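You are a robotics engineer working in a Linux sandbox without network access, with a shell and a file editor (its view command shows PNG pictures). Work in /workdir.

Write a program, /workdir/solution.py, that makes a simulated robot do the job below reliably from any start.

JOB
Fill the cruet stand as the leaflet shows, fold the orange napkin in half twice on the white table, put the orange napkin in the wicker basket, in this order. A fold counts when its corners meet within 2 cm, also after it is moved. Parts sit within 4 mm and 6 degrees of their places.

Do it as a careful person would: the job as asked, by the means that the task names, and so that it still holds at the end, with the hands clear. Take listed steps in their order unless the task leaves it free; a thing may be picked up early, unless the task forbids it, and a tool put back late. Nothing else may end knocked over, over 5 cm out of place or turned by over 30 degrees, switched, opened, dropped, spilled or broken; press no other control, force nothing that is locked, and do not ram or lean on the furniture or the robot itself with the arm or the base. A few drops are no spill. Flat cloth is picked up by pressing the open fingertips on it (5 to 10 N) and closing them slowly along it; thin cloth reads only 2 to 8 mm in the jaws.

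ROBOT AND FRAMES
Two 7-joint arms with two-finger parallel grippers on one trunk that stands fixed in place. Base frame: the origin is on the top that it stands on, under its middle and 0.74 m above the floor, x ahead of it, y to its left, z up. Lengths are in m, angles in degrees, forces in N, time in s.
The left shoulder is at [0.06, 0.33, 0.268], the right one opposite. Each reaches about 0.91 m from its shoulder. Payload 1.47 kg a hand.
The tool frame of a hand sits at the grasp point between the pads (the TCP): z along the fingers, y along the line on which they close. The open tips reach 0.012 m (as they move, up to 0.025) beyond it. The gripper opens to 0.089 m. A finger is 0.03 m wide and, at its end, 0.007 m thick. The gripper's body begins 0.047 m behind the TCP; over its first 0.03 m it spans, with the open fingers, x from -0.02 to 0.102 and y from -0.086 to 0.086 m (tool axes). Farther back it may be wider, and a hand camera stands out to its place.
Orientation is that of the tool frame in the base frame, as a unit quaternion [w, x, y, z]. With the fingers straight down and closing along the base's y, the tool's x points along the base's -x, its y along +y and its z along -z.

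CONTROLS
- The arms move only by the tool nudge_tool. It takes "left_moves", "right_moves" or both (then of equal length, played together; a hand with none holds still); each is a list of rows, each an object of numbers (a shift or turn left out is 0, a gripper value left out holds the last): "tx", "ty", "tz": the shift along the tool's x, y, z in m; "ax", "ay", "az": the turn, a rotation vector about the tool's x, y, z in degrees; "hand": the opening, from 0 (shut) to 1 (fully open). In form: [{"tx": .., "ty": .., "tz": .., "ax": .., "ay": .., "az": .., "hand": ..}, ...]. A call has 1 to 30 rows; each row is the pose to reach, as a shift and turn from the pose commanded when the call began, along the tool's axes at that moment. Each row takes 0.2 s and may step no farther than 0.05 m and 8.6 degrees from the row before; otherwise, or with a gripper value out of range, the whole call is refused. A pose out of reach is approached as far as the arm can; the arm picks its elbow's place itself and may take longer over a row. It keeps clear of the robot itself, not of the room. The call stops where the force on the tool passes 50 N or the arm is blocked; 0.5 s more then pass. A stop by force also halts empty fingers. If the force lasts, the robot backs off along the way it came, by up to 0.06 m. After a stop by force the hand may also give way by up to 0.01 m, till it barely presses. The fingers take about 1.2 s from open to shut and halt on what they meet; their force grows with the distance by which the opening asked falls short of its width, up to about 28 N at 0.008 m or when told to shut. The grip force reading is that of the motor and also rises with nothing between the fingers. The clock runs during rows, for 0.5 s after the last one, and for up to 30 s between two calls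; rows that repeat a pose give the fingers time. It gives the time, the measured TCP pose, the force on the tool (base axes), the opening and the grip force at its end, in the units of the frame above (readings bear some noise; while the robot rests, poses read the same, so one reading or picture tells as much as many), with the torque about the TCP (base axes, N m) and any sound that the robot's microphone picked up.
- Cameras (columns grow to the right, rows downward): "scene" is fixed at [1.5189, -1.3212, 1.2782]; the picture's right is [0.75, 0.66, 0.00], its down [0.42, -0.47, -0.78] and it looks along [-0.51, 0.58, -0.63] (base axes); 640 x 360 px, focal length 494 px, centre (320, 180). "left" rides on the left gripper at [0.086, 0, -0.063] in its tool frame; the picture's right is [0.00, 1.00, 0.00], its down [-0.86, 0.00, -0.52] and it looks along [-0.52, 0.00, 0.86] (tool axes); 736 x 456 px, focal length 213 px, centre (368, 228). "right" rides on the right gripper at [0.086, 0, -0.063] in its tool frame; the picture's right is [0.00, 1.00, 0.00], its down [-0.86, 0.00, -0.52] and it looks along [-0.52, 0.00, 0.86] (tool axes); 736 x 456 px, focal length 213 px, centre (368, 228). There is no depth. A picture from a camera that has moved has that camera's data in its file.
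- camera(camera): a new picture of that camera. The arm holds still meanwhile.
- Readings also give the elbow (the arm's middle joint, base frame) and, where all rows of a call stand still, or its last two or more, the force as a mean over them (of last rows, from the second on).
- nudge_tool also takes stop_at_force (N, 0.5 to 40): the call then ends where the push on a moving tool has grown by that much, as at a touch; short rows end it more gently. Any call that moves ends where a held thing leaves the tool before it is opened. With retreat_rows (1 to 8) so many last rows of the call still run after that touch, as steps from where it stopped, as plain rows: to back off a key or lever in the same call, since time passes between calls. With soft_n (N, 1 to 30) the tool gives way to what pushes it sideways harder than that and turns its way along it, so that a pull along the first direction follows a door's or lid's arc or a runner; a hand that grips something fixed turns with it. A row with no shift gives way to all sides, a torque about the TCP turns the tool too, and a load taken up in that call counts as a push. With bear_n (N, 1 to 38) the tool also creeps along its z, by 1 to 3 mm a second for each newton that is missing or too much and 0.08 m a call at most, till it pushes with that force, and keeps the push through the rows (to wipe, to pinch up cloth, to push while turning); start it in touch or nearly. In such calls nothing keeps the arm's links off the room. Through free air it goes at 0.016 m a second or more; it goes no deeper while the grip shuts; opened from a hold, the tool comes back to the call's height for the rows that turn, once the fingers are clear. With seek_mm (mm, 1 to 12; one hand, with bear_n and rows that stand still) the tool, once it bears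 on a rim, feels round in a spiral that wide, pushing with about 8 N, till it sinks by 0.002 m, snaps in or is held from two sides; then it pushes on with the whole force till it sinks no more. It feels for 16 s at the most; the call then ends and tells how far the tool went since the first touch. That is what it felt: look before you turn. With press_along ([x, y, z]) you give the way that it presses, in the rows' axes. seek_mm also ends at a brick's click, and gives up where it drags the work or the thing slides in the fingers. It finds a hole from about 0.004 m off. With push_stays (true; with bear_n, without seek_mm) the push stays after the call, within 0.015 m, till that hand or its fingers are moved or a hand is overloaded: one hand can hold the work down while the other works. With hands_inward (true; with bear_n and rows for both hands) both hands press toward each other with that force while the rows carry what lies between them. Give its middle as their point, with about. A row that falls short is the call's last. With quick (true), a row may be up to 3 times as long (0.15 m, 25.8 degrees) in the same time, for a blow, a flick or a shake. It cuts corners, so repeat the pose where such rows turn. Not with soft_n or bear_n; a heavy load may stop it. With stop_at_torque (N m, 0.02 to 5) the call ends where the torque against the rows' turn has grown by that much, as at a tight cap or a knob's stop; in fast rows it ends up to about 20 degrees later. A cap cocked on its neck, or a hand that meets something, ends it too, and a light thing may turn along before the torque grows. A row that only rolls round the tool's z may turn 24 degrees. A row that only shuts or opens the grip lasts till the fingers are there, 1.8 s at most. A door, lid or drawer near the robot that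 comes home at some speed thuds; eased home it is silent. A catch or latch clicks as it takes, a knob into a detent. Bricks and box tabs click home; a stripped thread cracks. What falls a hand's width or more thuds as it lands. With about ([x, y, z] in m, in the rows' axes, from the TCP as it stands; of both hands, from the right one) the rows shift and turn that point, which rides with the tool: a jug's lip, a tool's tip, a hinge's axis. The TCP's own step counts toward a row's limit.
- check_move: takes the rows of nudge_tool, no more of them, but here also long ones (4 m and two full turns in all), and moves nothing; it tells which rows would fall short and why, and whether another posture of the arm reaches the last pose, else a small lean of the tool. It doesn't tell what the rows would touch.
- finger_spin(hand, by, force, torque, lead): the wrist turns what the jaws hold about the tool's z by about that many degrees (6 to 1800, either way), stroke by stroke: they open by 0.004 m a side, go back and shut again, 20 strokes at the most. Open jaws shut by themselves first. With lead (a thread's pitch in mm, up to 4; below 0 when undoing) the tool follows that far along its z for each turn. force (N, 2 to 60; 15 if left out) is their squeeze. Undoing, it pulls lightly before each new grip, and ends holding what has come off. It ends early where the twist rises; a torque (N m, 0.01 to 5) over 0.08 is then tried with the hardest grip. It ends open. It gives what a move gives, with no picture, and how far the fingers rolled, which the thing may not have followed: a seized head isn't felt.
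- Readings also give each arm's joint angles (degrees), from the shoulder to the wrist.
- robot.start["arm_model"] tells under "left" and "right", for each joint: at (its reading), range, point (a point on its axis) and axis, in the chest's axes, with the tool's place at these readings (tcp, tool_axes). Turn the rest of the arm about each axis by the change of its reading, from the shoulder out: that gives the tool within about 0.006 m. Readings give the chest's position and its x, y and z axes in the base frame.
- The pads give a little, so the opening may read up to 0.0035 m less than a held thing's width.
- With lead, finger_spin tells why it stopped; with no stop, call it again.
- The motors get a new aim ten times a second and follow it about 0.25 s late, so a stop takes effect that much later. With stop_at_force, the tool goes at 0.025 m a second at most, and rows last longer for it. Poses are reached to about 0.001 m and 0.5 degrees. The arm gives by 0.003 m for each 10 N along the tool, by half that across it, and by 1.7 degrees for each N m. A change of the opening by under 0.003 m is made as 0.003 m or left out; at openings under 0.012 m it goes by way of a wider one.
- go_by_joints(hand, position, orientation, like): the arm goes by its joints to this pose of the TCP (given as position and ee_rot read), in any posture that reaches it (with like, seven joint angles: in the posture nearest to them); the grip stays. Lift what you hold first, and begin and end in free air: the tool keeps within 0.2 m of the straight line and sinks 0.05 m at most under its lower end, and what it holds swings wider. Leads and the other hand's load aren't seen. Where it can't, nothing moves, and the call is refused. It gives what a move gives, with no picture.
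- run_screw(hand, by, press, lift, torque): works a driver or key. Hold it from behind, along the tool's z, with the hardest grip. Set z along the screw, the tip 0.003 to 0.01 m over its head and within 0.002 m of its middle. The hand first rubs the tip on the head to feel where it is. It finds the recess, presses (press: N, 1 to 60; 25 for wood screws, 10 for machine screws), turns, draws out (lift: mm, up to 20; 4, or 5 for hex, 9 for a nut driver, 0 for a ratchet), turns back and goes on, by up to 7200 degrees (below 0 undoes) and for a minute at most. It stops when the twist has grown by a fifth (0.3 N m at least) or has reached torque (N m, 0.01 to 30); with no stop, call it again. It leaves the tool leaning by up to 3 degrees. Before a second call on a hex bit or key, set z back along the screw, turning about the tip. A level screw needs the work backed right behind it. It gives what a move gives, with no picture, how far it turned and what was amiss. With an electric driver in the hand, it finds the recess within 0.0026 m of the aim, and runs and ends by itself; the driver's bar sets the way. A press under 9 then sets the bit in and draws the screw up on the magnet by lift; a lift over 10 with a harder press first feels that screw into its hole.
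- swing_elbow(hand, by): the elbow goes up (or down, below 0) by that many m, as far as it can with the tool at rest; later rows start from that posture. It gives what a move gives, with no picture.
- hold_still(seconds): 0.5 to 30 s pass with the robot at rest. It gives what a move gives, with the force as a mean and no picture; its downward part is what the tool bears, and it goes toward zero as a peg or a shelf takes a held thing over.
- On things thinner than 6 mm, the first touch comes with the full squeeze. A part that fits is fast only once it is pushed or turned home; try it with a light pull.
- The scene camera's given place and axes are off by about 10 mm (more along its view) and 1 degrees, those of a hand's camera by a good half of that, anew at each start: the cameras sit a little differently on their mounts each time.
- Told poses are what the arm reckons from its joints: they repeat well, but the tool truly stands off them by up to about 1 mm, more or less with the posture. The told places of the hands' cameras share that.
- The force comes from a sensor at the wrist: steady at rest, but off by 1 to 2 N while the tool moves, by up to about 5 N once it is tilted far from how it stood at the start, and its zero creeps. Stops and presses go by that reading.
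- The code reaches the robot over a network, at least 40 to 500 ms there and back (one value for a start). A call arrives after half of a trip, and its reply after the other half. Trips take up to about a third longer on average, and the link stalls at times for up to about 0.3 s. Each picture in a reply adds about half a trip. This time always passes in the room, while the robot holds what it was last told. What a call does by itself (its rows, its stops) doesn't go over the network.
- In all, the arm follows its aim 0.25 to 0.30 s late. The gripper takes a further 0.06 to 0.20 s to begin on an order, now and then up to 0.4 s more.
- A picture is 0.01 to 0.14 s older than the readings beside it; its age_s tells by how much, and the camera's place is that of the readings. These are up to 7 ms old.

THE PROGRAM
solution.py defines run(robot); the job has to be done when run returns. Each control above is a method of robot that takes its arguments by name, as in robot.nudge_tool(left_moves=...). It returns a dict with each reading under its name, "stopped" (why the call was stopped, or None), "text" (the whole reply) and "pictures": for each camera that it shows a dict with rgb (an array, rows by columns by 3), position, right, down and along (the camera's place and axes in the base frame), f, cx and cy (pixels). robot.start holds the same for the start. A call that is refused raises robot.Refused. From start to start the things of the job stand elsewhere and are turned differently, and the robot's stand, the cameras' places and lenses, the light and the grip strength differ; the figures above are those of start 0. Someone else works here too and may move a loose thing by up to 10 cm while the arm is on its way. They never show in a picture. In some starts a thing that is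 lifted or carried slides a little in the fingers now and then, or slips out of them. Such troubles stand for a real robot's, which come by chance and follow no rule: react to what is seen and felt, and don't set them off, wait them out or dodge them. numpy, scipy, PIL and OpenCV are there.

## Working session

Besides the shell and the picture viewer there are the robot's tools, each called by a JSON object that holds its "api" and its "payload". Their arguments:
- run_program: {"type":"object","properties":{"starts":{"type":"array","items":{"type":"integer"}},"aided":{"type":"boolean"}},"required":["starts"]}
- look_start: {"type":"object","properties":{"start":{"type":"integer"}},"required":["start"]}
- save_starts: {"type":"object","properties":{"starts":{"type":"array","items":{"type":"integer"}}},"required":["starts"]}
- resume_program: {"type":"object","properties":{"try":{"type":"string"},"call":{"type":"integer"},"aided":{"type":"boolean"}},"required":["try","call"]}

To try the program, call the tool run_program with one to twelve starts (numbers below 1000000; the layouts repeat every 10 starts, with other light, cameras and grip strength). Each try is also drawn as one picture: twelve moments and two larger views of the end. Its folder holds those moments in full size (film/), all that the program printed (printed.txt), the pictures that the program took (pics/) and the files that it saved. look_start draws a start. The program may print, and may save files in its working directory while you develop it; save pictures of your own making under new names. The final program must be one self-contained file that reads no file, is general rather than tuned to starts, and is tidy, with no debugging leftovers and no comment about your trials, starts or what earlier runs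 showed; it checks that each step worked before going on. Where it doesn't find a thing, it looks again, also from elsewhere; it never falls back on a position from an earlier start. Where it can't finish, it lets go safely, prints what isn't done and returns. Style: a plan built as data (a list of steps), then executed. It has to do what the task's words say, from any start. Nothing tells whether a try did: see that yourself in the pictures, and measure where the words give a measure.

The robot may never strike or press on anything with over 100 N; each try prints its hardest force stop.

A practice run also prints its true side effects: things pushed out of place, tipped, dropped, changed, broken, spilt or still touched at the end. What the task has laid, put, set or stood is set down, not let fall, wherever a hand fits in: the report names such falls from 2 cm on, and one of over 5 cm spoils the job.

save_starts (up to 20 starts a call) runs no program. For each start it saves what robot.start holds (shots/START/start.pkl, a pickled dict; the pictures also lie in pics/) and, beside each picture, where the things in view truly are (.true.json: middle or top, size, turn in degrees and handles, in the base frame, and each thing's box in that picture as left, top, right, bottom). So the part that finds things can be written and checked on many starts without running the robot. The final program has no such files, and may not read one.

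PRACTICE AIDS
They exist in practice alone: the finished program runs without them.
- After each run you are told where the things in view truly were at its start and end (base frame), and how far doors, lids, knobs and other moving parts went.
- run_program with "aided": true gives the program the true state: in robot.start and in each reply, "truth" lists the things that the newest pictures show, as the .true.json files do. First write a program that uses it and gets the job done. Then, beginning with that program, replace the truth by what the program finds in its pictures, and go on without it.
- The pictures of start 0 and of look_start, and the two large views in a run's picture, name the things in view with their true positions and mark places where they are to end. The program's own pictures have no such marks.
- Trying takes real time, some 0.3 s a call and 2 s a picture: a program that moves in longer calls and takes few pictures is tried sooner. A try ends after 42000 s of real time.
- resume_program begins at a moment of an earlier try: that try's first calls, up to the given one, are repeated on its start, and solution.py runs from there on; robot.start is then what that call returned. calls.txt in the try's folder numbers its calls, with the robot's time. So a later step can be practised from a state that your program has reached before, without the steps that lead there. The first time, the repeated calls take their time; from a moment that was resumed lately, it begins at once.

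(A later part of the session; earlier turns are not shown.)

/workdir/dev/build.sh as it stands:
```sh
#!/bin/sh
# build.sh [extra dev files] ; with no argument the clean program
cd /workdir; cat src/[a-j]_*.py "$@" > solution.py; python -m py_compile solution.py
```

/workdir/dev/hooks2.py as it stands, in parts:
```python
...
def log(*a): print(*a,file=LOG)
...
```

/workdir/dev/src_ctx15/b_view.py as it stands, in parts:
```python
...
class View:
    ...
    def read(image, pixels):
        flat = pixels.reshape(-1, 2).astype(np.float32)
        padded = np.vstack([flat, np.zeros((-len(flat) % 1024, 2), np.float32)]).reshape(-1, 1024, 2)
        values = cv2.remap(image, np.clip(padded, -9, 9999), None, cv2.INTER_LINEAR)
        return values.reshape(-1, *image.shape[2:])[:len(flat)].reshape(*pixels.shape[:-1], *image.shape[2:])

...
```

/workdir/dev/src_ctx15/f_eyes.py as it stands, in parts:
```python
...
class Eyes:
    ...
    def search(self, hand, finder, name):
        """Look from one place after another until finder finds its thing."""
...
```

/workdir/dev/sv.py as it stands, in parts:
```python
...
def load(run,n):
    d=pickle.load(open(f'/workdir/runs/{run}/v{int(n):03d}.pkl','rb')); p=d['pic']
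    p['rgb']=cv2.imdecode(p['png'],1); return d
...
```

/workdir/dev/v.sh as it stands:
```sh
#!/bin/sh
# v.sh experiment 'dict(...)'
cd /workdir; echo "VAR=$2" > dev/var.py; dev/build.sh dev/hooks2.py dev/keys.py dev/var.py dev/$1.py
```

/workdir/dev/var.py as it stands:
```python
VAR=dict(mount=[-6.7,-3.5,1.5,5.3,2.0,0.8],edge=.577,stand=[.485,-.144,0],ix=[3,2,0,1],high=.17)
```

```bash
cd /workdir/dev && python t37.py 048,053 2>&1 | tail -30; cd ..; grep -n "put_in_basket" runs/053_start24/log.txt | cut -c1-260 | head -50; grep -n "## mounts\|## see" runs/053_start24/log.txt | cut -c1-330 | tail -9; cat dev/b30
```

```text
048_start2 depth R44 L47 end R-18 L-28 x R-8 L5 | x-end R10 L33
048_start21 depth R40 L46 end R-22 L-36 x R-9 L-1 | x-end R13 L35
048_start23 depth R43 L46 end R-22 L-28 x R-5 L5 | x-end R17 L33
048_start27 depth R44 L47 end R-18 L-29 x R-7 L3 | x-end R11 L32
048_start29 depth R43 L46 end R-23 L-42 x R-15 L-5 | x-end R8 L37
048_start30 depth R43 L45 end R-21 L-33 x R-7 L3 | x-end R14 L36
048_start38 depth R43 L48 end R-24 L-33 x R-11 L2 | x-end R13 L35
048_start39 depth R44 L47 end R-19 L-27 x R-3 L4 | x-end R16 L31
048_start5 depth R44 L47 end R-17 L-27 x R-5 L5 | x-end R12 L32
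048_start6 depth R43 L47 end R-21 L-28 x R-8 L4 | x-end R13 L32
053_start13 depth R42 L49 end R-20 L-26 x R8 L29 | x-end R28 L55
053_start24 depth R42 L48 end R-17 L-24 x R-4 L7 | x-end R13 L31
053_start29 depth R43 L46 end R-18 L-27 x R-4 L4 | x-end R14 L31
053_start30 depth R42 L45 end R-17 L-27 x R-5 L9 | x-end R12 L36
053_start38 depth R42 L47 end R-18 L-27 x R-4 L5 | x-end R14 L32
053_start39 depth R43 L47 end R-17 L-29 x R-5 L5 | x-end R12 L34
053_start41 depth R40 L45 end R-18 L-28 x R-3 L6 | x-end R15 L34
053_start42 depth R43 L48 end R-16 L-24 x R-1 L5 | x-end R15 L29
053_start43 depth R43 L46 end R-19 L-26 x R-3 L10 | x-end R16 L36
053_start45 depth R41 L47 end R-18 L-28 x R-7 L4 | x-end R11 L32
053_start46 depth R43 L47 end R-18 L-29 x R-8 L3 | x-end R10 L32
R [(40, [13, 15]), (41, [11]), (42, [28, 13, 12, 14]), (43, [17, 8, 14, 13, 13, 14, 12, 15, 16, 10]), (44, [10, 11, 16, 12])]
L [(45, [36, 36, 34]), (46, [35, 33, 37, 31, 36]), (47, [33, 32, 31, 32, 32, 32, 34, 32, 32]), (48, [35, 31, 29]), (49, [55])]
275:247 491.6 put_in_basket/see_basket/look_down/glide   L8 [0.5975, 0.2471, 0.2684] F[0.7, -0.8, -1.0] M[0.1, 0.04, 0.03] o0.0888 g0.1 J[4.0, -0.9, 4.7, 118.1, 0.6, 42.8, -0.6]  
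276:248 pic v051 left put_in_basket/see_basket/look_down
277:249 495.0 put_in_basket/see/look_down/glide   L8 [0.3934, 0.4599, 0.1995] F[0.4, -1.0, -1.0] M[0.17, -0.01, 0.04] o0.0888 g0.0 J[-14.3, -34.8, -7.4, 159.6, -7.7, 35.1, 5.7]  
278:250 pic v052 left put_in_basket/see/look_down
280:251 498.4 put_in_basket/bring/slide/glide   L8 [0.4407, 0.4795, 0.1845] F[0.2, -0.5, 0.0] M[0.08, 0.02, -0.01] o0.0699 g0.1 J[-0.2, -9.0, -20.7, 133.5, -3.5, 55.1, -52.6]  
281:252 500.1 put_in_basket/bring/slide   L4 [0.4397, 0.4788, 0.0501] F[0.4, -0.5, 0.3] M[0.08, 0.04, -0.01] o0.0699 g0.1 J[-0.6, 8.0, -20.2, 141.8, 4.9, 30.8, -59.1]  
282:253 501.8 put_in_basket/bring/slide   L4 [0.4399, 0.4785, 0.0252] F[0.1, -0.7, 0.0] M[0.1, 0.01, 0.0] o0.0699 g0.1 J[-1.5, 12.3, -18.8, 142.0, 8.3, 26.5, -61.6]  
283:254 503.5 put_in_basket/bring/slide/settle  {'bear_n': 5} L4 [0.4409, 0.479, 0.0213] F[-1.1, -0.6, 6.7] M[-0.02, 0.11, -0.02] o0.0705 g1.7 J[-1.9, 13.1, -18.3, 141.8, 9.1, 25.8, -62.2]  
284:255 505.6 put_in_basket/bring/slide  {'bear_n': 5} L6 [0.5592, 0.4648, 0.0215] F[-0.9, -0.8, 4.1] M[0.11, 0.06, -0.01] o0.0705 g1.0 J[2.7, 28.7, -18.2, 117.4, 14.7, 35.9, -35.6]  
285:256 507.7 put_in_basket/bring/slide  {'bear_n': 5} L6 [0.6784, 0.4525, 0.0213] F[-1.0, -0.5, 4.0] M[0.07, 0.02, 0.0] o0.0705 g1.1 J[4.1, 47.6, -20.0, 85.1, 19.0, 50.6, -7.6]  
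286:257 509.7 put_in_basket/bring/slide/rise   L5 [0.6775, 0.4531, 0.1414] F[0.3, -0.4, -0.3] M[0.07, 0.04, -0.01] o0.0699 g0.1 J[4.8, 37.8, -22.2, 80.8, 14.8, 64.5, -5.1]  
287:258 511.4 put_in_basket/bring/see/look_down/rise   L4 [0.6782, 0.4532, 0.1957] F[0.6, -0.4, -0.4] M[0.07, 0.09, -0.01] o0.0699 g0.1 J[4.3, 35.5, -22.5, 75.4, 13.5, 71.9, -4.2]  
288:259 514.0 put_in_basket/bring/see/look_down/glide   L8 [0.6307, 0.4429, 0.198] F[-0.2, -1.2, -0.9] M[0.17, -0.07, 0.05] o0.0888 g0.0 J[12.1, 11.6, -24.2, 115.9, 8.5, 33.9, -6.1]  
289:260 pic v053 left put_in_basket/bring/see/look_down
291:261 516.0 put_in_basket/see_basket/look_down/rise   L2 [0.6307, 0.4431, 0.2036] F[0.2, -0.8, -1.0] M[0.13, -0.05, 0.03] o0.0888 g0.1 J[12.2, 11.1, -24.3, 115.5, 8.1, 34.8, -5.8]  
292:262 518.5 put_in_basket/see_basket/look_down/glide   L8 [0.6015, 0.2472, 0.269] F[0.7, -1.3, -0.6] M[0.19, 0.05, 0.05] o0.0888 g0.1 J[23.0, -0.3, -14.3, 117.4, -0.3, 42.6, 0.5]  
293:263 pic v054 left put_in_basket/see_basket/look_down
294:264 521.9 put_in_basket/take/poise/glide   L8 [0.6784, 0.3554, 0.2051] F[0.8, 0.1, 0.6] M[0.0, 0.1, -0.01] o0.054 g0.1 J[12.4, 32.2, -20.6, 78.5, 11.7, 71.5, -9.7]  
295:265 523.8 put_in_basket/take/poise   L5 [0.6779, 0.3543, 0.0851] F[-0.1, -0.4, 0.1] M[0.07, -0.01, -0.01] o0.054 g0.0 J[12.8, 38.7, -18.7, 88.6, 12.4, 54.7, -10.0]  
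296:266 pic v055 left put_in_basket/take/_hem_close_up
297:267 525.6 put_in_basket/take/poise   L1 [0.6782, 0.3593, 0.0847] F[0.2, -0.9, -0.3] M[0.14, 0.03, -0.01] o0.054 g0.1 J[12.4, 38.8, -18.8, 88.4, 12.5, 54.7, -10.4]  
298:268 526.8 put_in_basket/take/pinch   L1 [0.6781, 0.3591, 0.057] F[-0.2, -0.4, -0.5] M[0.07, -0.03, -0.01] o0.054 g0.1 J[11.8, 41.5, -18.0, 88.7, 13.3, 52.2, -10.3]  
299:269 528.5 put_in_basket/take/pinch   L4 [0.6778, 0.3585, 0.0317] F[0.0, -0.6, 0.3] M[0.1, -0.02, -0.01] o0.054 g0.0 J[11.6, 43.6, -17.2, 89.8, 13.7, 48.6, -11.0]  
300:270 530.7 put_in_basket/take/pinch/_level  {'bear_n': 8, 'push_stays': True} L6 [0.6792, 0.3592, 0.0235] F[-0.8, -0.7, 7.5] M[0.18, 0.03, 0.05] o0.0549 g1.7 J[11.5, 44.5, -17.1, 89.7, 13.9, 47.4, -10.9]  
301:271 534.2 put_in_basket/take/pinch  {'bear_n': 8} L13 [0.6804, 0.3847, 0.0269] F[0.2, -1.4, 7.7] M[0.09, 0.1, 0.02] o0.0116 g25.2 J[10.5, 44.7, -18.1, 89.3, 12.3, 47.4, -12.0]  
302:272 536.3 put_in_basket/take/pinch   L6 [0.6784, 0.3851, 0.0275] F[0.6, -1.3, 2.6] M[0.15, -0.02, 0.0] o0.0112 g25.0 J[10.5, 44.4, -18.2, 89.5, 12.2, 47.7, -12.0]  
304:273 538.2 put_in_basket   L5 [0.6781, 0.3866, 0.0641] F[0.4, -0.6, -0.5] M[0.11, 0.06, 0.01] o0.0112 g24.1 J[8.1, 41.1, -17.1, 87.8, 13.7, 53.5, -13.8]  
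305:274 541.5 put_in_basket   L12 [0.7151, 0.266, 0.0809] F[-0.3, -0.2, 0.3] M[0.07, -0.05, 0.01] o0.0112 g24.3 J[13.9, 46.8, -12.3, 74.1, 10.2, 60.2, -13.8]  
306:275 544.6 put_in_basket   L11 [0.6892, 0.1482, 0.0819] F[0.1, -0.9, -0.1] M[0.14, 0.0, 0.01] o0.0116 g24.9 J[20.1, 45.3, -5.8, 75.6, 4.7, 59.3, -27.2]  
307:276 547.5 put_in_basket   L10 [0.6408, 0.0936, 0.0427] F[0.4, -0.2, 0.2] M[0.08, 0.02, 0.0] o0.0116 g25.0 J[27.2, 42.9, -6.5, 86.8, 5.5, 50.6, -21.8]  
308:277 549.8 put_in_basket/spread   L7 [0.6291, 0.0794, 0.0426] F[0.3, -0.5, 0.1] M[0.08, 0.04, -0.01] o0.036 g0.1 J[28.5, 42.0, -6.1, 88.3, 5.4, 50.1, -20.5]  
309:278 552.1 put_in_basket/look_down/rise   L7 [0.6288, 0.0806, 0.2052] F[0.2, -0.4, -0.3] M[0.07, 0.02, -0.01] o0.036 g0.1 J[28.1, 31.3, -6.1, 78.0, 3.4, 71.0, -19.3]  
310:279 554.9 put_in_basket/look_down/glide   L8 [0.653, 0.1734, 0.2285] F[0.7, -0.5, -1.0] M[0.06, 0.03, 0.01] o0.0884 g0.1 J[26.0, 14.3, -12.2, 106.2, 5.3, 39.6, -3.8]  
311:280 pic v056 left put_in_basket/look_down
26:## mounts {'scene': [0.0, 0.0, 0.0, 0.0, 0.0, 0.0], 'left': [2.1, -2.4, 0.7, 1.4, 4.8, -1.7], 'right': [4.9, -5.5, -0.3, 4.2, 4.2, -8.5]} [ 0.48542072  0.0051823  -0.15414139] (0,0)
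201:## see [0.649 0.528] -4.3 [0.352 0.346] ['(0,4)', '(2,1)', '(-1,2)', '(1,-1)'] edge 0.7270000000000005 own [[0.472, 0.364, 0.001], [0.489, 0.707, 0.001], [0.813, 0.34, 0.001], [0.83, 0.683, 0.001]]
215:## see [0.398 0.376] -19.7 [0.351 0.345] ['(2,3)', '(2,0)', '(-1,2)', '(1,-1)'] edge 0.7270000000000005 own [[0.183, 0.266, 0.001], [0.294, 0.591, 0.001], [0.506, 0.153, 0.001], [0.611, 0.478, 0.001]]
240:## see [0.486 0.344] -16.8 [0.178 0.357] ['(-155,51)', '(-149,61)', '(1,2)', '(2,3)'] edge 0.7270000000000005 own [[0.507, 0.151, 0.003], [0.612, 0.472, 0.003], [0.51, 0.148, 0.001], [0.606, 0.478, 0.001]]
252:## see [0.44  0.403] -0.4 [0.176 0.355] ['(-163,4)', '(-160,17)', '(2,0)', '(0,2)'] edge 0.7270000000000005 own [[0.516, 0.225, 0.003], [0.526, 0.56, 0.003], [0.519, 0.222, 0.001], [0.518, 0.564, 0.001]]
273:## see [0.44  0.478] -4.4 [0.183 0.175] ['(-169,-157)', '(-161,17)', '(0,-165)', '(4,-1)'] edge 0.7270000000000005 own [[0.524, 0.558, 0.002], [0.525, 0.552, 0.001], [0.525, 0.552, 0.003], [0.518, 0.556, 0.001]]
279:## see [0.44  0.479] -4.3 [0.182 0.176] ['(-169,-157)', '(-160,17)', '(0,-164)', '(3,-1)'] edge 0.7270000000000005 own [[0.524, 0.558, 0.002], [0.525, 0.552, 0.001], [0.525, 0.552, 0.003], [0.518, 0.556, 0.001]]
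290:## see [0.679 0.453] 44.4 [0.182 0.176] ['(6,-230)', '(-119,-110)', '(124,-109)', '(-2,4)'] edge 0.7270000000000005 own [[0.674, 0.568, 0.002], [0.68, 0.566, 0.001], [0.68, 0.565, 0.003], [0.672, 0.563, 0.001]]
mount=[-6.7,-3.5,1.5,5.3,2.0,0.8],edge=.577,stand=[.485,-.144,0],ix=[3,2,0,1]
```

```bash
cd /workdir && python - <<'E'
import pickle,glob,numpy as np
for s in (24,13,29,38):
  for f in sorted(glob.glob(f'runs/053_start{s}/v*.pkl')):
    d=pickle.load(open(f,'rb'))
    t=[t for t in d['truth'] or [] if 'orange napkin' in t['name']]
    if t:
        C=np.array(t[0]['own_corners']); print(s,[int(np.argmax((C-C.mean(0))[:,:2]@np.array(d))) for d in [(-1,-1),(-1,1),(1,-1),(1,1)]]); break
E
sed -n 255,264p runs/053_start24/calls.txt | cut -c1-120; cat dev/keys.py | head -20; for s in 13 24 29 30 38 39 41 42 43 45 46; do echo $s $(grep "put_in_basket/take/pinch" runs/053_start$s/log.txt | sed 's/.*F\[/F[/; s/ J.*//' | tr '\n' ' ' | cut -c1-250); done; cat runs/053_start*/printed.txt | grep -o "F2.*" 
```

```text
24 [3, 2, 0, 1]
13 [3, 2, 0, 1]
29 [3, 2, 0, 1]
38 [3, 2, 0, 1]
255 505.6 s nudge_tool
256 507.7 s nudge_tool
257 509.7 s nudge_tool
258 511.4 s nudge_tool
259 514.0 s nudge_tool
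260 514.4 s camera
261 516.0 s nudge_tool
262 518.5 s nudge_tool
263 518.9 s camera
264 521.9 s nudge_tool
KEYS={0: [1.5189, -1.3212, 1.2782], 1: [0.9404, -0.6714, 1.1221], 2: [1.0626, -0.7783, 1.0618], 3: [1.0503, 0.8657, 1.0641], 4: [1.0118, -0.5262, 1.098], 5: [0.9328, -0.9006, 0.9283], 6: [1.2064, 0.8439, 1.2965], 7: [1.0581, 0.5806, 1.1113], 8: [1.1185, -0.9251, 1.4035], 9: [1.0326, -0.9259, 0.9563], 10: [0.7777, -1.0269, 0.8725], 11: [1.0116, -1.1749, 1.1002], 12: [1.0293, -0.8537, 1.0238], 13: [1.0589, -0.64, 0.9019], 14: [1.2025, -1.4376, 1.182], 15: [1.0995, -0.5753, 1.1729], 16: [0.8624, -0.6647, 1.1892], 17: [0.9785, 0.6123, 1.1249], 18: [0.9003, 0.5086, 1.1704], 19: [1.238, -1.1471, 1.1384], 20: [0.8837, -0.7409, 1.2005], 22: [1.3621, -1.6031, 1.1758], 23: [0.9904, -0.8422, 0.8753], 24: [0.9486, -0.7772, 1.4174], 25: [1.0948, 0.8576, 1.4159], 28: [1.1677, -0.865, 0.888], 29: [0.9213, 0.6717, 1.0359], 32: [1.1149, -0.7694, 1.0281], 38: [1.29, -0.9271, 1.2867], 39: [1.1413, -1.3352, 0.9771]}
def which(robot):
    p=robot.start['pictures']['scene']['position']
    for k,v in KEYS.items():
        if np.abs(np.array(v)-p).max()<1e-3: return k
13 F[0.2, 0.1, 0.2] M[-0.02, 0.02, 0.01] o0.0536 g0.0 F[-0.3, -0.1, 0.4] M[0.01, -0.04, 0.0] o0.0536 g0.0 F[-1.8, 0.8, 8.1] M[0.18, 0.03, 0.03] o0.0543 g1.2 F[-2.0, 0.7, 8.1] M[0.19, 0.01, 0.02] o0.0543 g1.4 F[-2.2, 0.7, 8.0] M[0.06, 0.0, 0.0] o0.054 g1
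24 F[-0.2, -0.4, -0.5] M[0.07, -0.03, -0.01] o0.054 g0.1 F[0.0, -0.6, 0.3] M[0.1, -0.02, -0.01] o0.054 g0.0 F[-0.8, -0.7, 7.5] M[0.18, 0.03, 0.05] o0.0549 g1.7 F[0.2, -1.4, 7.7] M[0.09, 0.1, 0.02] o0.0116 g25.2 F[0.6, -1.3, 2.6] M[0.15, -0.02, 0.0] o0.0
29 F[-0.2, -0.3, -0.2] M[0.04, -0.02, 0.0] o0.054 g0.0 F[-0.1, -0.2, 0.0] M[0.04, -0.01, -0.01] o0.054 g0.2 F[-1.6, 0.4, 7.5] M[0.28, 0.02, 0.05] o0.0547 g1.5 F[-0.9, 0.6, 7.7] M[0.14, 0.03, 0.02] o0.0543 g1.9 F[-0.3, -1.0, 8.5] M[0.11, 0.03, -0.01] o0.
30 F[0.5, -0.1, 0.9] M[-0.01, 0.07, -0.01] o0.0536 g0.0 F[0.4, -0.4, 1.0] M[0.06, 0.05, 0.0] o0.0536 g0.1 F[-0.9, 0.3, 6.6] M[0.19, 0.08, 0.04] o0.054 g1.3 F[0.1, 0.3, 6.6] M[0.2, 0.07, 0.02] o0.054 g1.0 F[-0.2, 0.2, 8.0] M[0.13, 0.11, 0.04] o0.054 g1.0
38 F[-0.1, -1.0, 0.5] M[0.14, -0.01, 0.0] o0.0541 g0.1 F[-0.3, -0.7, 0.3] M[0.12, -0.04, -0.01] o0.0541 g0.0 F[-1.9, 0.1, 7.9] M[0.41, 0.02, 0.06] o0.0548 g2.2 F[-0.8, 0.0, 7.5] M[0.28, 0.06, 0.05] o0.0548 g2.0 F[-1.6, 0.1, 8.8] M[0.22, 0.07, 0.04] o0.0
39 F[0.1, 0.0, 0.2] M[0.01, 0.02, 0.01] o0.054 g0.0 F[0.2, 0.0, 0.5] M[0.01, 0.04, 0.02] o0.054 g0.1 F[-0.9, 0.7, 7.5] M[0.17, 0.1, 0.06] o0.0548 g2.3 F[-0.7, 0.9, 8.1] M[0.2, 0.08, 0.06] o0.0548 g1.6 F[-0.6, 0.9, 8.0] M[0.2, 0.07, 0.06] o0.0548 g1.4 F[
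41 F[-0.3, 0.1, 0.1] M[-0.03, -0.05, 0.0] o0.0539 g0.0 F[-0.1, 0.1, 0.0] M[-0.03, -0.01, 0.0] o0.0539 g0.1 F[-1.4, 0.7, 6.6] M[0.18, -0.04, 0.03] o0.0543 g1.3 F[-2.2, 0.5, 7.8] M[0.06, 0.05, -0.02] o0.0543 g1.2 F[0.7, -1.1, 7.6] M[0.02, 0.0, 0.01] o0.00
42 F[0.5, 0.2, -0.1] M[-0.05, 0.08, -0.01] o0.0541 g0.2 F[0.1, 0.9, 0.2] M[-0.13, 0.02, 0.0] o0.0541 g0.2 F[-1.5, 1.3, 7.8] M[0.14, 0.06, 0.03] o0.0547 g1.5 F[-2.3, 1.5, 8.2] M[0.05, 0.1, -0.01] o0.0545 g1.3 F[-0.3, 0.5, 7.5] M[-0.06, 0.08, 0.03] o0.054
43 F[0.1, -0.2, -1.2] M[0.02, 0.01, 0.02] o0.0541 g0.0 F[0.1, 0.0, -0.9] M[0.01, 0.03, 0.02] o0.0541 g0.1 F[-2.6, 0.6, 8.0] M[0.11, 0.13, 0.03] o0.0547 g2.2 F[0.6, -0.8, 8.0] M[-0.05, 0.08, 0.0] o0.0037 g10.6 F[0.9, 0.3, 1.6] M[0.0, 0.03, 0.01] o0.0031
45 F[0.0, 0.2, -0.7] M[-0.01, -0.01, -0.01] o0.054 g0.0 F[0.4, -0.1, -0.2] M[0.02, 0.04, 0.0] o0.054 g0.0 F[-0.9, 0.8, 8.0] M[0.16, 0.14, 0.03] o0.0547 g2.4 F[-0.6, -0.6, 8.6] M[-0.05, -0.03, 0.01] o0.0116 g27.0 F[1.0, -0.1, 2.2] M[-0.03, 0.04, 0.01] o0
46 F[0.0, 0.0, 0.0] M[0.01, 0.0, 0.0] o0.0536 g0.1 F[0.1, 0.0, 0.1] M[0.0, 0.02, 0.01] o0.0536 g0.0 F[-1.6, 0.3, 7.9] M[0.18, 0.08, 0.05] o0.0549 g1.9 F[-1.5, 0.3, 8.0] M[0.19, 0.08, 0.04] o0.0549 g1.5 F[-0.8, -0.2, 8.5] M[0.02, 0.13, 0.02] o0.0542 g1.6
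F2 (6,11) (9,6,-9) (-20,18,-9) MAX 31 z 24 | o 3.2  BASKET (2,19) (8,20) (-22,18) MAX 30 z 36 |
F2 (-1,6) (0,0) (-7,4) MAX 8 z 29 | o 11.2  BASKET (-9,8) (-9,23) (-15,22) MAX 26 z 36 |
F2 (-4,4) (2,-3) (-3,0) MAX 9 z 29 | o 2.9  BASKET (-6,4) (-1,4) (-2,2) MAX 7 z 35 |
F2 (0,5) (3,-3) (-5,1) MAX 8 z 34 | o 10.8  BASKET (-6,3) (-1,8) (-4,9) MAX 10 z 31 |
F2 (-4,5) (1,-2) (-4,0) MAX 8 z 29 | o 3.6  BASKET (-8,2) (-3,3) (-4,4) MAX 8 z 37 |
F2 (-5,5) (-1,-4) (-5,0) MAX 9 z 29 | o 12.5  BASKET (-11,9) (-11,11) (-11,13) MAX 17 z 41 |
F2 (-3,5) (4,-4) (-2,-1) MAX 11 z 31 | o 3.5  BASKET (-4,2) (2,1) (2,4) MAX 6 z 32 |
F2 (-1,5) (0,-5) (-5,-3) MAX 10 z 29 | o 3.2  BASKET (-2,5) (9,-2) (5,-4) MAX 13 z 31 |
F2 (-2,7) (3,-4) (-7,1) MAX 12 z 31 | o 3.1  BASKET (-5,11) (2,6) (-3,4) MAX 12 z 34 |
F2 (-6,7) (0,-3) (-4,0) MAX 11 z 29 | o 10.8  BASKET (-4,4) (2,-1) (4,5) MAX 8 z 35 |
F2 (-7,5) (-2,-7) (-5,-2) MAX 12 z 30 | o 11.5  BASKET (-11,5) (-10,4) (-10,5) MAX 12 z 41 |
```

```bash
cd /workdir && dev/v.sh e36 'dict(mount=[2.1,-2.4,0.7,1.4,4.8,-1.7],edge=.727,stand=[.485,.005,0],ix=[3,2,0,1])' && echo ok
```

```text
ok
```

{"api": "resume_program", "payload": {"try": "053_start24", "call": 260, "aided": true}}

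```text
start 24: the program ran to its end; ended at 568 s after 38 calls; force stops 0; side effects: none; picture: runs/054_start24/film.png
truly, at the start (base frame, m): cruet stand middle [0.485, 0.005, 0.082], turned 90.0 degrees; table oil bottle middle [0.636, -0.18, 0.068], turned 98.0 degrees; green sauce bottle middle [0.725, -0.168, 0.068], turned 98.0 degrees; table vinegar bottle middle [0.547, -0.192, 0.068], turned 98.0 degrees; table salt shaker middle [0.611, -0.259, 0.037], turned 98.0 degrees; table pepper shaker middle [0.75, -0.241, 0.037], turned 98.0 degrees; table paprika shaker middle [0.542, -0.268, 0.037], turned 98.0 degrees; toothpick holder middle [0.68, -0.25, 0.037], turned 98.0 degrees; orange napkin middle [0.647, 0.527, 0.0], its own corners [[0.813, 0.34, 0.001], [0.83, 0.683, 0.001], [0.489, 0.707, 0.001], [0.472, 0.364, 0.001]], 100% lying open; white table top [0.39, 0.125, 0.0], turned 90.0 degrees; wicker basket inside top [0.699, 0.159, 0.004], turned 95.0 degrees; cruet leaflet middle [0.252, -0.215, 0.133], turned 87.0 degrees; brown cruet tray middle [0.64, -0.213, 0.006], turned 98.0 degrees; wicker basket middle [0.699, 0.159, 0.019], turned 95.0 degrees
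truly, at the end (base frame, m): cruet stand middle [0.485, 0.005, 0.082], turned 90.0 degrees; table oil bottle middle [0.462, -0.067, 0.078], turned 83.0 degrees; green sauce bottle middle [0.461, 0.004, 0.078], turned 82.0 degrees; table vinegar bottle middle [0.461, 0.078, 0.078], turned 82.0 degrees; table salt shaker middle [0.528, -0.079, 0.047], turned 90.0 degrees; table pepper shaker middle [0.527, -0.024, 0.047], turned 83.0 degrees; table paprika shaker middle [0.527, 0.034, 0.047], turned 90.0 degrees; toothpick holder middle [0.528, 0.089, 0.047], turned 90.0 degrees; orange napkin middle [0.695, 0.149, 0.008], its own corners [[0.772, 0.228, 0.007], [0.763, 0.242, 0.005], [0.767, 0.242, 0.007], [0.764, 0.234, 0.008]], 26% lying open; white table top [0.39, 0.125, 0.0], turned 90.0 degrees; wicker basket inside top [0.7, 0.159, 0.004], turned 95.0 degrees; wicker basket middle [0.7, 0.159, 0.019], turned 95.0 degrees; cruet leaflet middle [0.252, -0.215, 0.133], turned 87.0 degrees; brown cruet tray middle [0.64, -0.213, 0.006], turned 98.0 degrees
truly, parts that move: burger press plunger slides from 0 (shut) to 85 (open) mm: -0 at the start, -0 to -0 on the way, -0 at the end
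True
pinched a45 z1 (8,-4) (6,2) (9,-4) o10.8
lift a44 z1 (8,-3) (6,2) (9,-4) o10.4
rim a43 z1 (7,-4) (5,1) (8,-5) o10.4
via a36 z1 (8,-3) (4,-7) (8,-12) o10.8
over a10 z32 (5,-1) (1,-3) (10,-6) o11.2
low a5 z5 (4,0) (0,-7) (7,-14) o11.2
down a4 z5 (4,0) (0,-8) (8,-16) o11.2
o 10.8  END (-8,6) (-5,14) (-9,14) MAX 16 z 35 |
```

```bash
cd /workdir/dev && cat > t39.py <<'E'
import sys,re,glob,pickle,numpy as np
rows=[]
for run in sys.argv[1].split(','):
  for d in sorted(glob.glob(f'../runs/{run}_start*')):
    try: L=open(d+'/log.txt').read().splitlines()
    except: continue
    ix=[i for i,l in enumerate(L) if 'put_in_basket/take/pinch/_level' in l]
    if not ix: continue
    i=ix[-1]; lv=L[i]; sw=L[i+1]; ea=L[i+2]
    P=lambda l:np.array(eval(re.search(r'L\d+ (\[.*?\])',l).group(1)))
    o=lambda l:float(re.search(r' o([\d.]+)',l).group(1))
    own=[l for l in L[:i] if l.startswith('## see')][-1]
    n=np.array(eval(own.split('own ')[1]))
    a,b=P(lv),P(sw); inward=(b-a)[:2]; inward/=np.linalg.norm(inward)
    inner=a[:2]+inward*o(lv)/2
    turn=float(re.search(r'\] (-?[\d.]+) \[',own).group(1)); dg=np.radians(turn+45); u=np.array([np.cos(dg),np.sin(dg)]); v=np.array([-u[1],u[0]])
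    try: res=re.search(r'BASKET.*MAX (\d+)',open(d+'/printed.txt').read()).group(1); f2=re.search(r'F2 .*?MAX (\d+)',open(d+'/printed.txt').read()).group(1)
    except: res=f2='-'
    D=[(1000*(n[k,:2]-inner)@u) for k in (2,0,1,3)]; S=[(1000*(n[k,:2]-inner)@v) for k in (2,0,1,3)]
    rows.append((np.mean(D),f"{d[8:]:12s} o{1000*o(ea):5.1f} dist {np.round(D).astype(int)} side {np.round(S).astype(int)} lev{len(ix)} z{1000*a[2]:.1f} {f2}->{res}"))
for r in sorted(rows): print(r[1])
E
python t39.py 043,048,053
```

```text
053_start30  o 10.8 dist [178 181 178 175] side [ 2  7 -2  7] lev3 z23.2 8->10
048_start23  o 10.0 dist [179 179 177 176] side [-5  3 -6 -1] lev1 z22.6 9->5
053_start24  o 11.2 dist [178 181 179 176] side [ 2  8  2 10] lev1 z23.5 8->26
048_start27  o  2.7 dist [179 179 180 179] side [-6  4 -9 -5] lev1 z22.8 12->9
053_start39  o 12.5 dist [181 181 178 178] side [ 0  7 -2  4] lev4 z23.3 9->17
048_start39  o 12.5 dist [180 181 180 178] side [3 9 3 6] lev2 z23.4 7->22
053_start41  o  3.5 dist [180 181 180 178] side [ 7 12  1  7] lev2 z23.0 11->6
053_start45  o 10.8 dist [182 182 179 178] side [ 1 10 -1  4] lev1 z23.7 11->8
048_start2   o  3.1 dist [181 180 180 180] side [ 5 14  3  8] lev3 z23.5 12->9
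048_start6   o 10.3 dist [182 181 180 180] side [ 3 13  0  5] lev2 z23.4 11->7
048_start30  o  4.8 dist [182 181 181 181] side [-5  4 -5 -1] lev1 z23.4 9->22
053_start46  o 11.5 dist [185 182 178 179] side [-4  4 -8 -3] lev4 z23.5 12->12
048_start5   o  2.9 dist [181 182 182 180] side [1 6 0 7] lev3 z23.4 7->6
053_start29  o  2.9 dist [183 182 181 180] side [3 9 0 6] lev2 z23.2 9->7
053_start38  o  3.6 dist [183 182 182 180] side [2 7 0 5] lev3 z23.3 8->8
053_start43  o  3.1 dist [183 186 182 179] side [ 4 11 -1 10] lev1 z23.0 12->12
053_start42  o  3.2 dist [187 189 184 181] side [5 9 1 6] lev3 z23.1 10->13
048_start21  o  2.8 dist [188 184 184 186] side [-1 11 -4 -4] lev2 z22.6 14->15
048_start38  o  2.6 dist [190 185 183 186] side [-5 10 -6 -2] lev3 z23.3 16->21
048_start29  o  3.6 dist [192 182 184 190] side [-1 12  4  1] lev2 z23.1 16->17
053_start13  o  3.2 dist [184 196 195 181] side [-5 -1 -7 22] lev3 z25.0 31->30
```

```bash
cd /workdir; dev/v.sh e36 'dict(mount=[2.1,-2.4,0.7,1.4,4.8,-1.7],edge=.727,stand=[.485,.005,0],ix=[3,2,0,1],pinch=dict(depth=.0385))' && echo ok
```

```text
ok
```

{"api": "resume_program", "payload": {"try": "053_start24", "call": 260, "aided": true}}

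```text
start 24: the program ran to its end; ended at 566 s after 37 calls; force stops 0; side effects: none; picture: runs/055_start24/film.png
truly, at the start (base frame, m): cruet stand middle [0.485, 0.005, 0.082], turned 90.0 degrees; table oil bottle middle [0.636, -0.18, 0.068], turned 98.0 degrees; green sauce bottle middle [0.725, -0.168, 0.068], turned 98.0 degrees; table vinegar bottle middle [0.547, -0.192, 0.068], turned 98.0 degrees; table salt shaker middle [0.611, -0.259, 0.037], turned 98.0 degrees; table pepper shaker middle [0.75, -0.241, 0.037], turned 98.0 degrees; table paprika shaker middle [0.542, -0.268, 0.037], turned 98.0 degrees; toothpick holder middle [0.68, -0.25, 0.037], turned 98.0 degrees; orange napkin middle [0.647, 0.527, 0.0], its own corners [[0.813, 0.34, 0.001], [0.83, 0.683, 0.001], [0.489, 0.707, 0.001], [0.472, 0.364, 0.001]], 100% lying open; white table top [0.39, 0.125, 0.0], turned 90.0 degrees; wicker basket inside top [0.699, 0.159, 0.004], turned 95.0 degrees; cruet leaflet middle [0.252, -0.215, 0.133], turned 87.0 degrees; brown cruet tray middle [0.64, -0.213, 0.006], turned 98.0 degrees; wicker basket middle [0.699, 0.159, 0.019], turned 95.0 degrees
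truly, at the end (base frame, m): cruet stand middle [0.485, 0.005, 0.082], turned 90.0 degrees; table oil bottle middle [0.462, -0.067, 0.078], turned 83.0 degrees; green sauce bottle middle [0.461, 0.004, 0.078], turned 82.0 degrees; table vinegar bottle middle [0.461, 0.078, 0.078], turned 82.0 degrees; table salt shaker middle [0.528, -0.079, 0.047], turned 90.0 degrees; table pepper shaker middle [0.527, -0.024, 0.047], turned 83.0 degrees; table paprika shaker middle [0.527, 0.034, 0.047], turned 90.0 degrees; toothpick holder middle [0.528, 0.089, 0.047], turned 90.0 degrees; orange napkin middle [0.677, 0.146, 0.008], its own corners [[0.741, 0.235, 0.007], [0.732, 0.247, 0.005], [0.736, 0.244, 0.008], [0.733, 0.242, 0.008]], 26% lying open; white table top [0.39, 0.125, 0.0], turned 90.0 degrees; wicker basket inside top [0.7, 0.159, 0.004], turned 95.0 degrees; wicker basket middle [0.7, 0.159, 0.019], turned 95.0 degrees; cruet leaflet middle [0.252, -0.215, 0.133], turned 87.0 degrees; brown cruet tray middle [0.64, -0.213, 0.006], turned 98.0 degrees
True
pinched a45 z1 (8,-4) (6,2) (9,-4) o3.6
lift a45 z1 (8,-4) (6,2) (9,-4) o3.6
rim a51 z1 (8,-4) (6,2) (9,-5) o3.6
via a36 z1 (8,-3) (6,-1) (10,-8) o3.2
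over a16 z34 (5,-2) (2,-2) (9,-6) o3.2
low a15 z5 (3,-4) (0,-5) (5,-15) o3.2
down a12 z5 (2,-4) (0,-5) (5,-14) o3.2
o 3.6  END (-8,7) (-5,9) (-9,12) MAX 15 z 32 |
```

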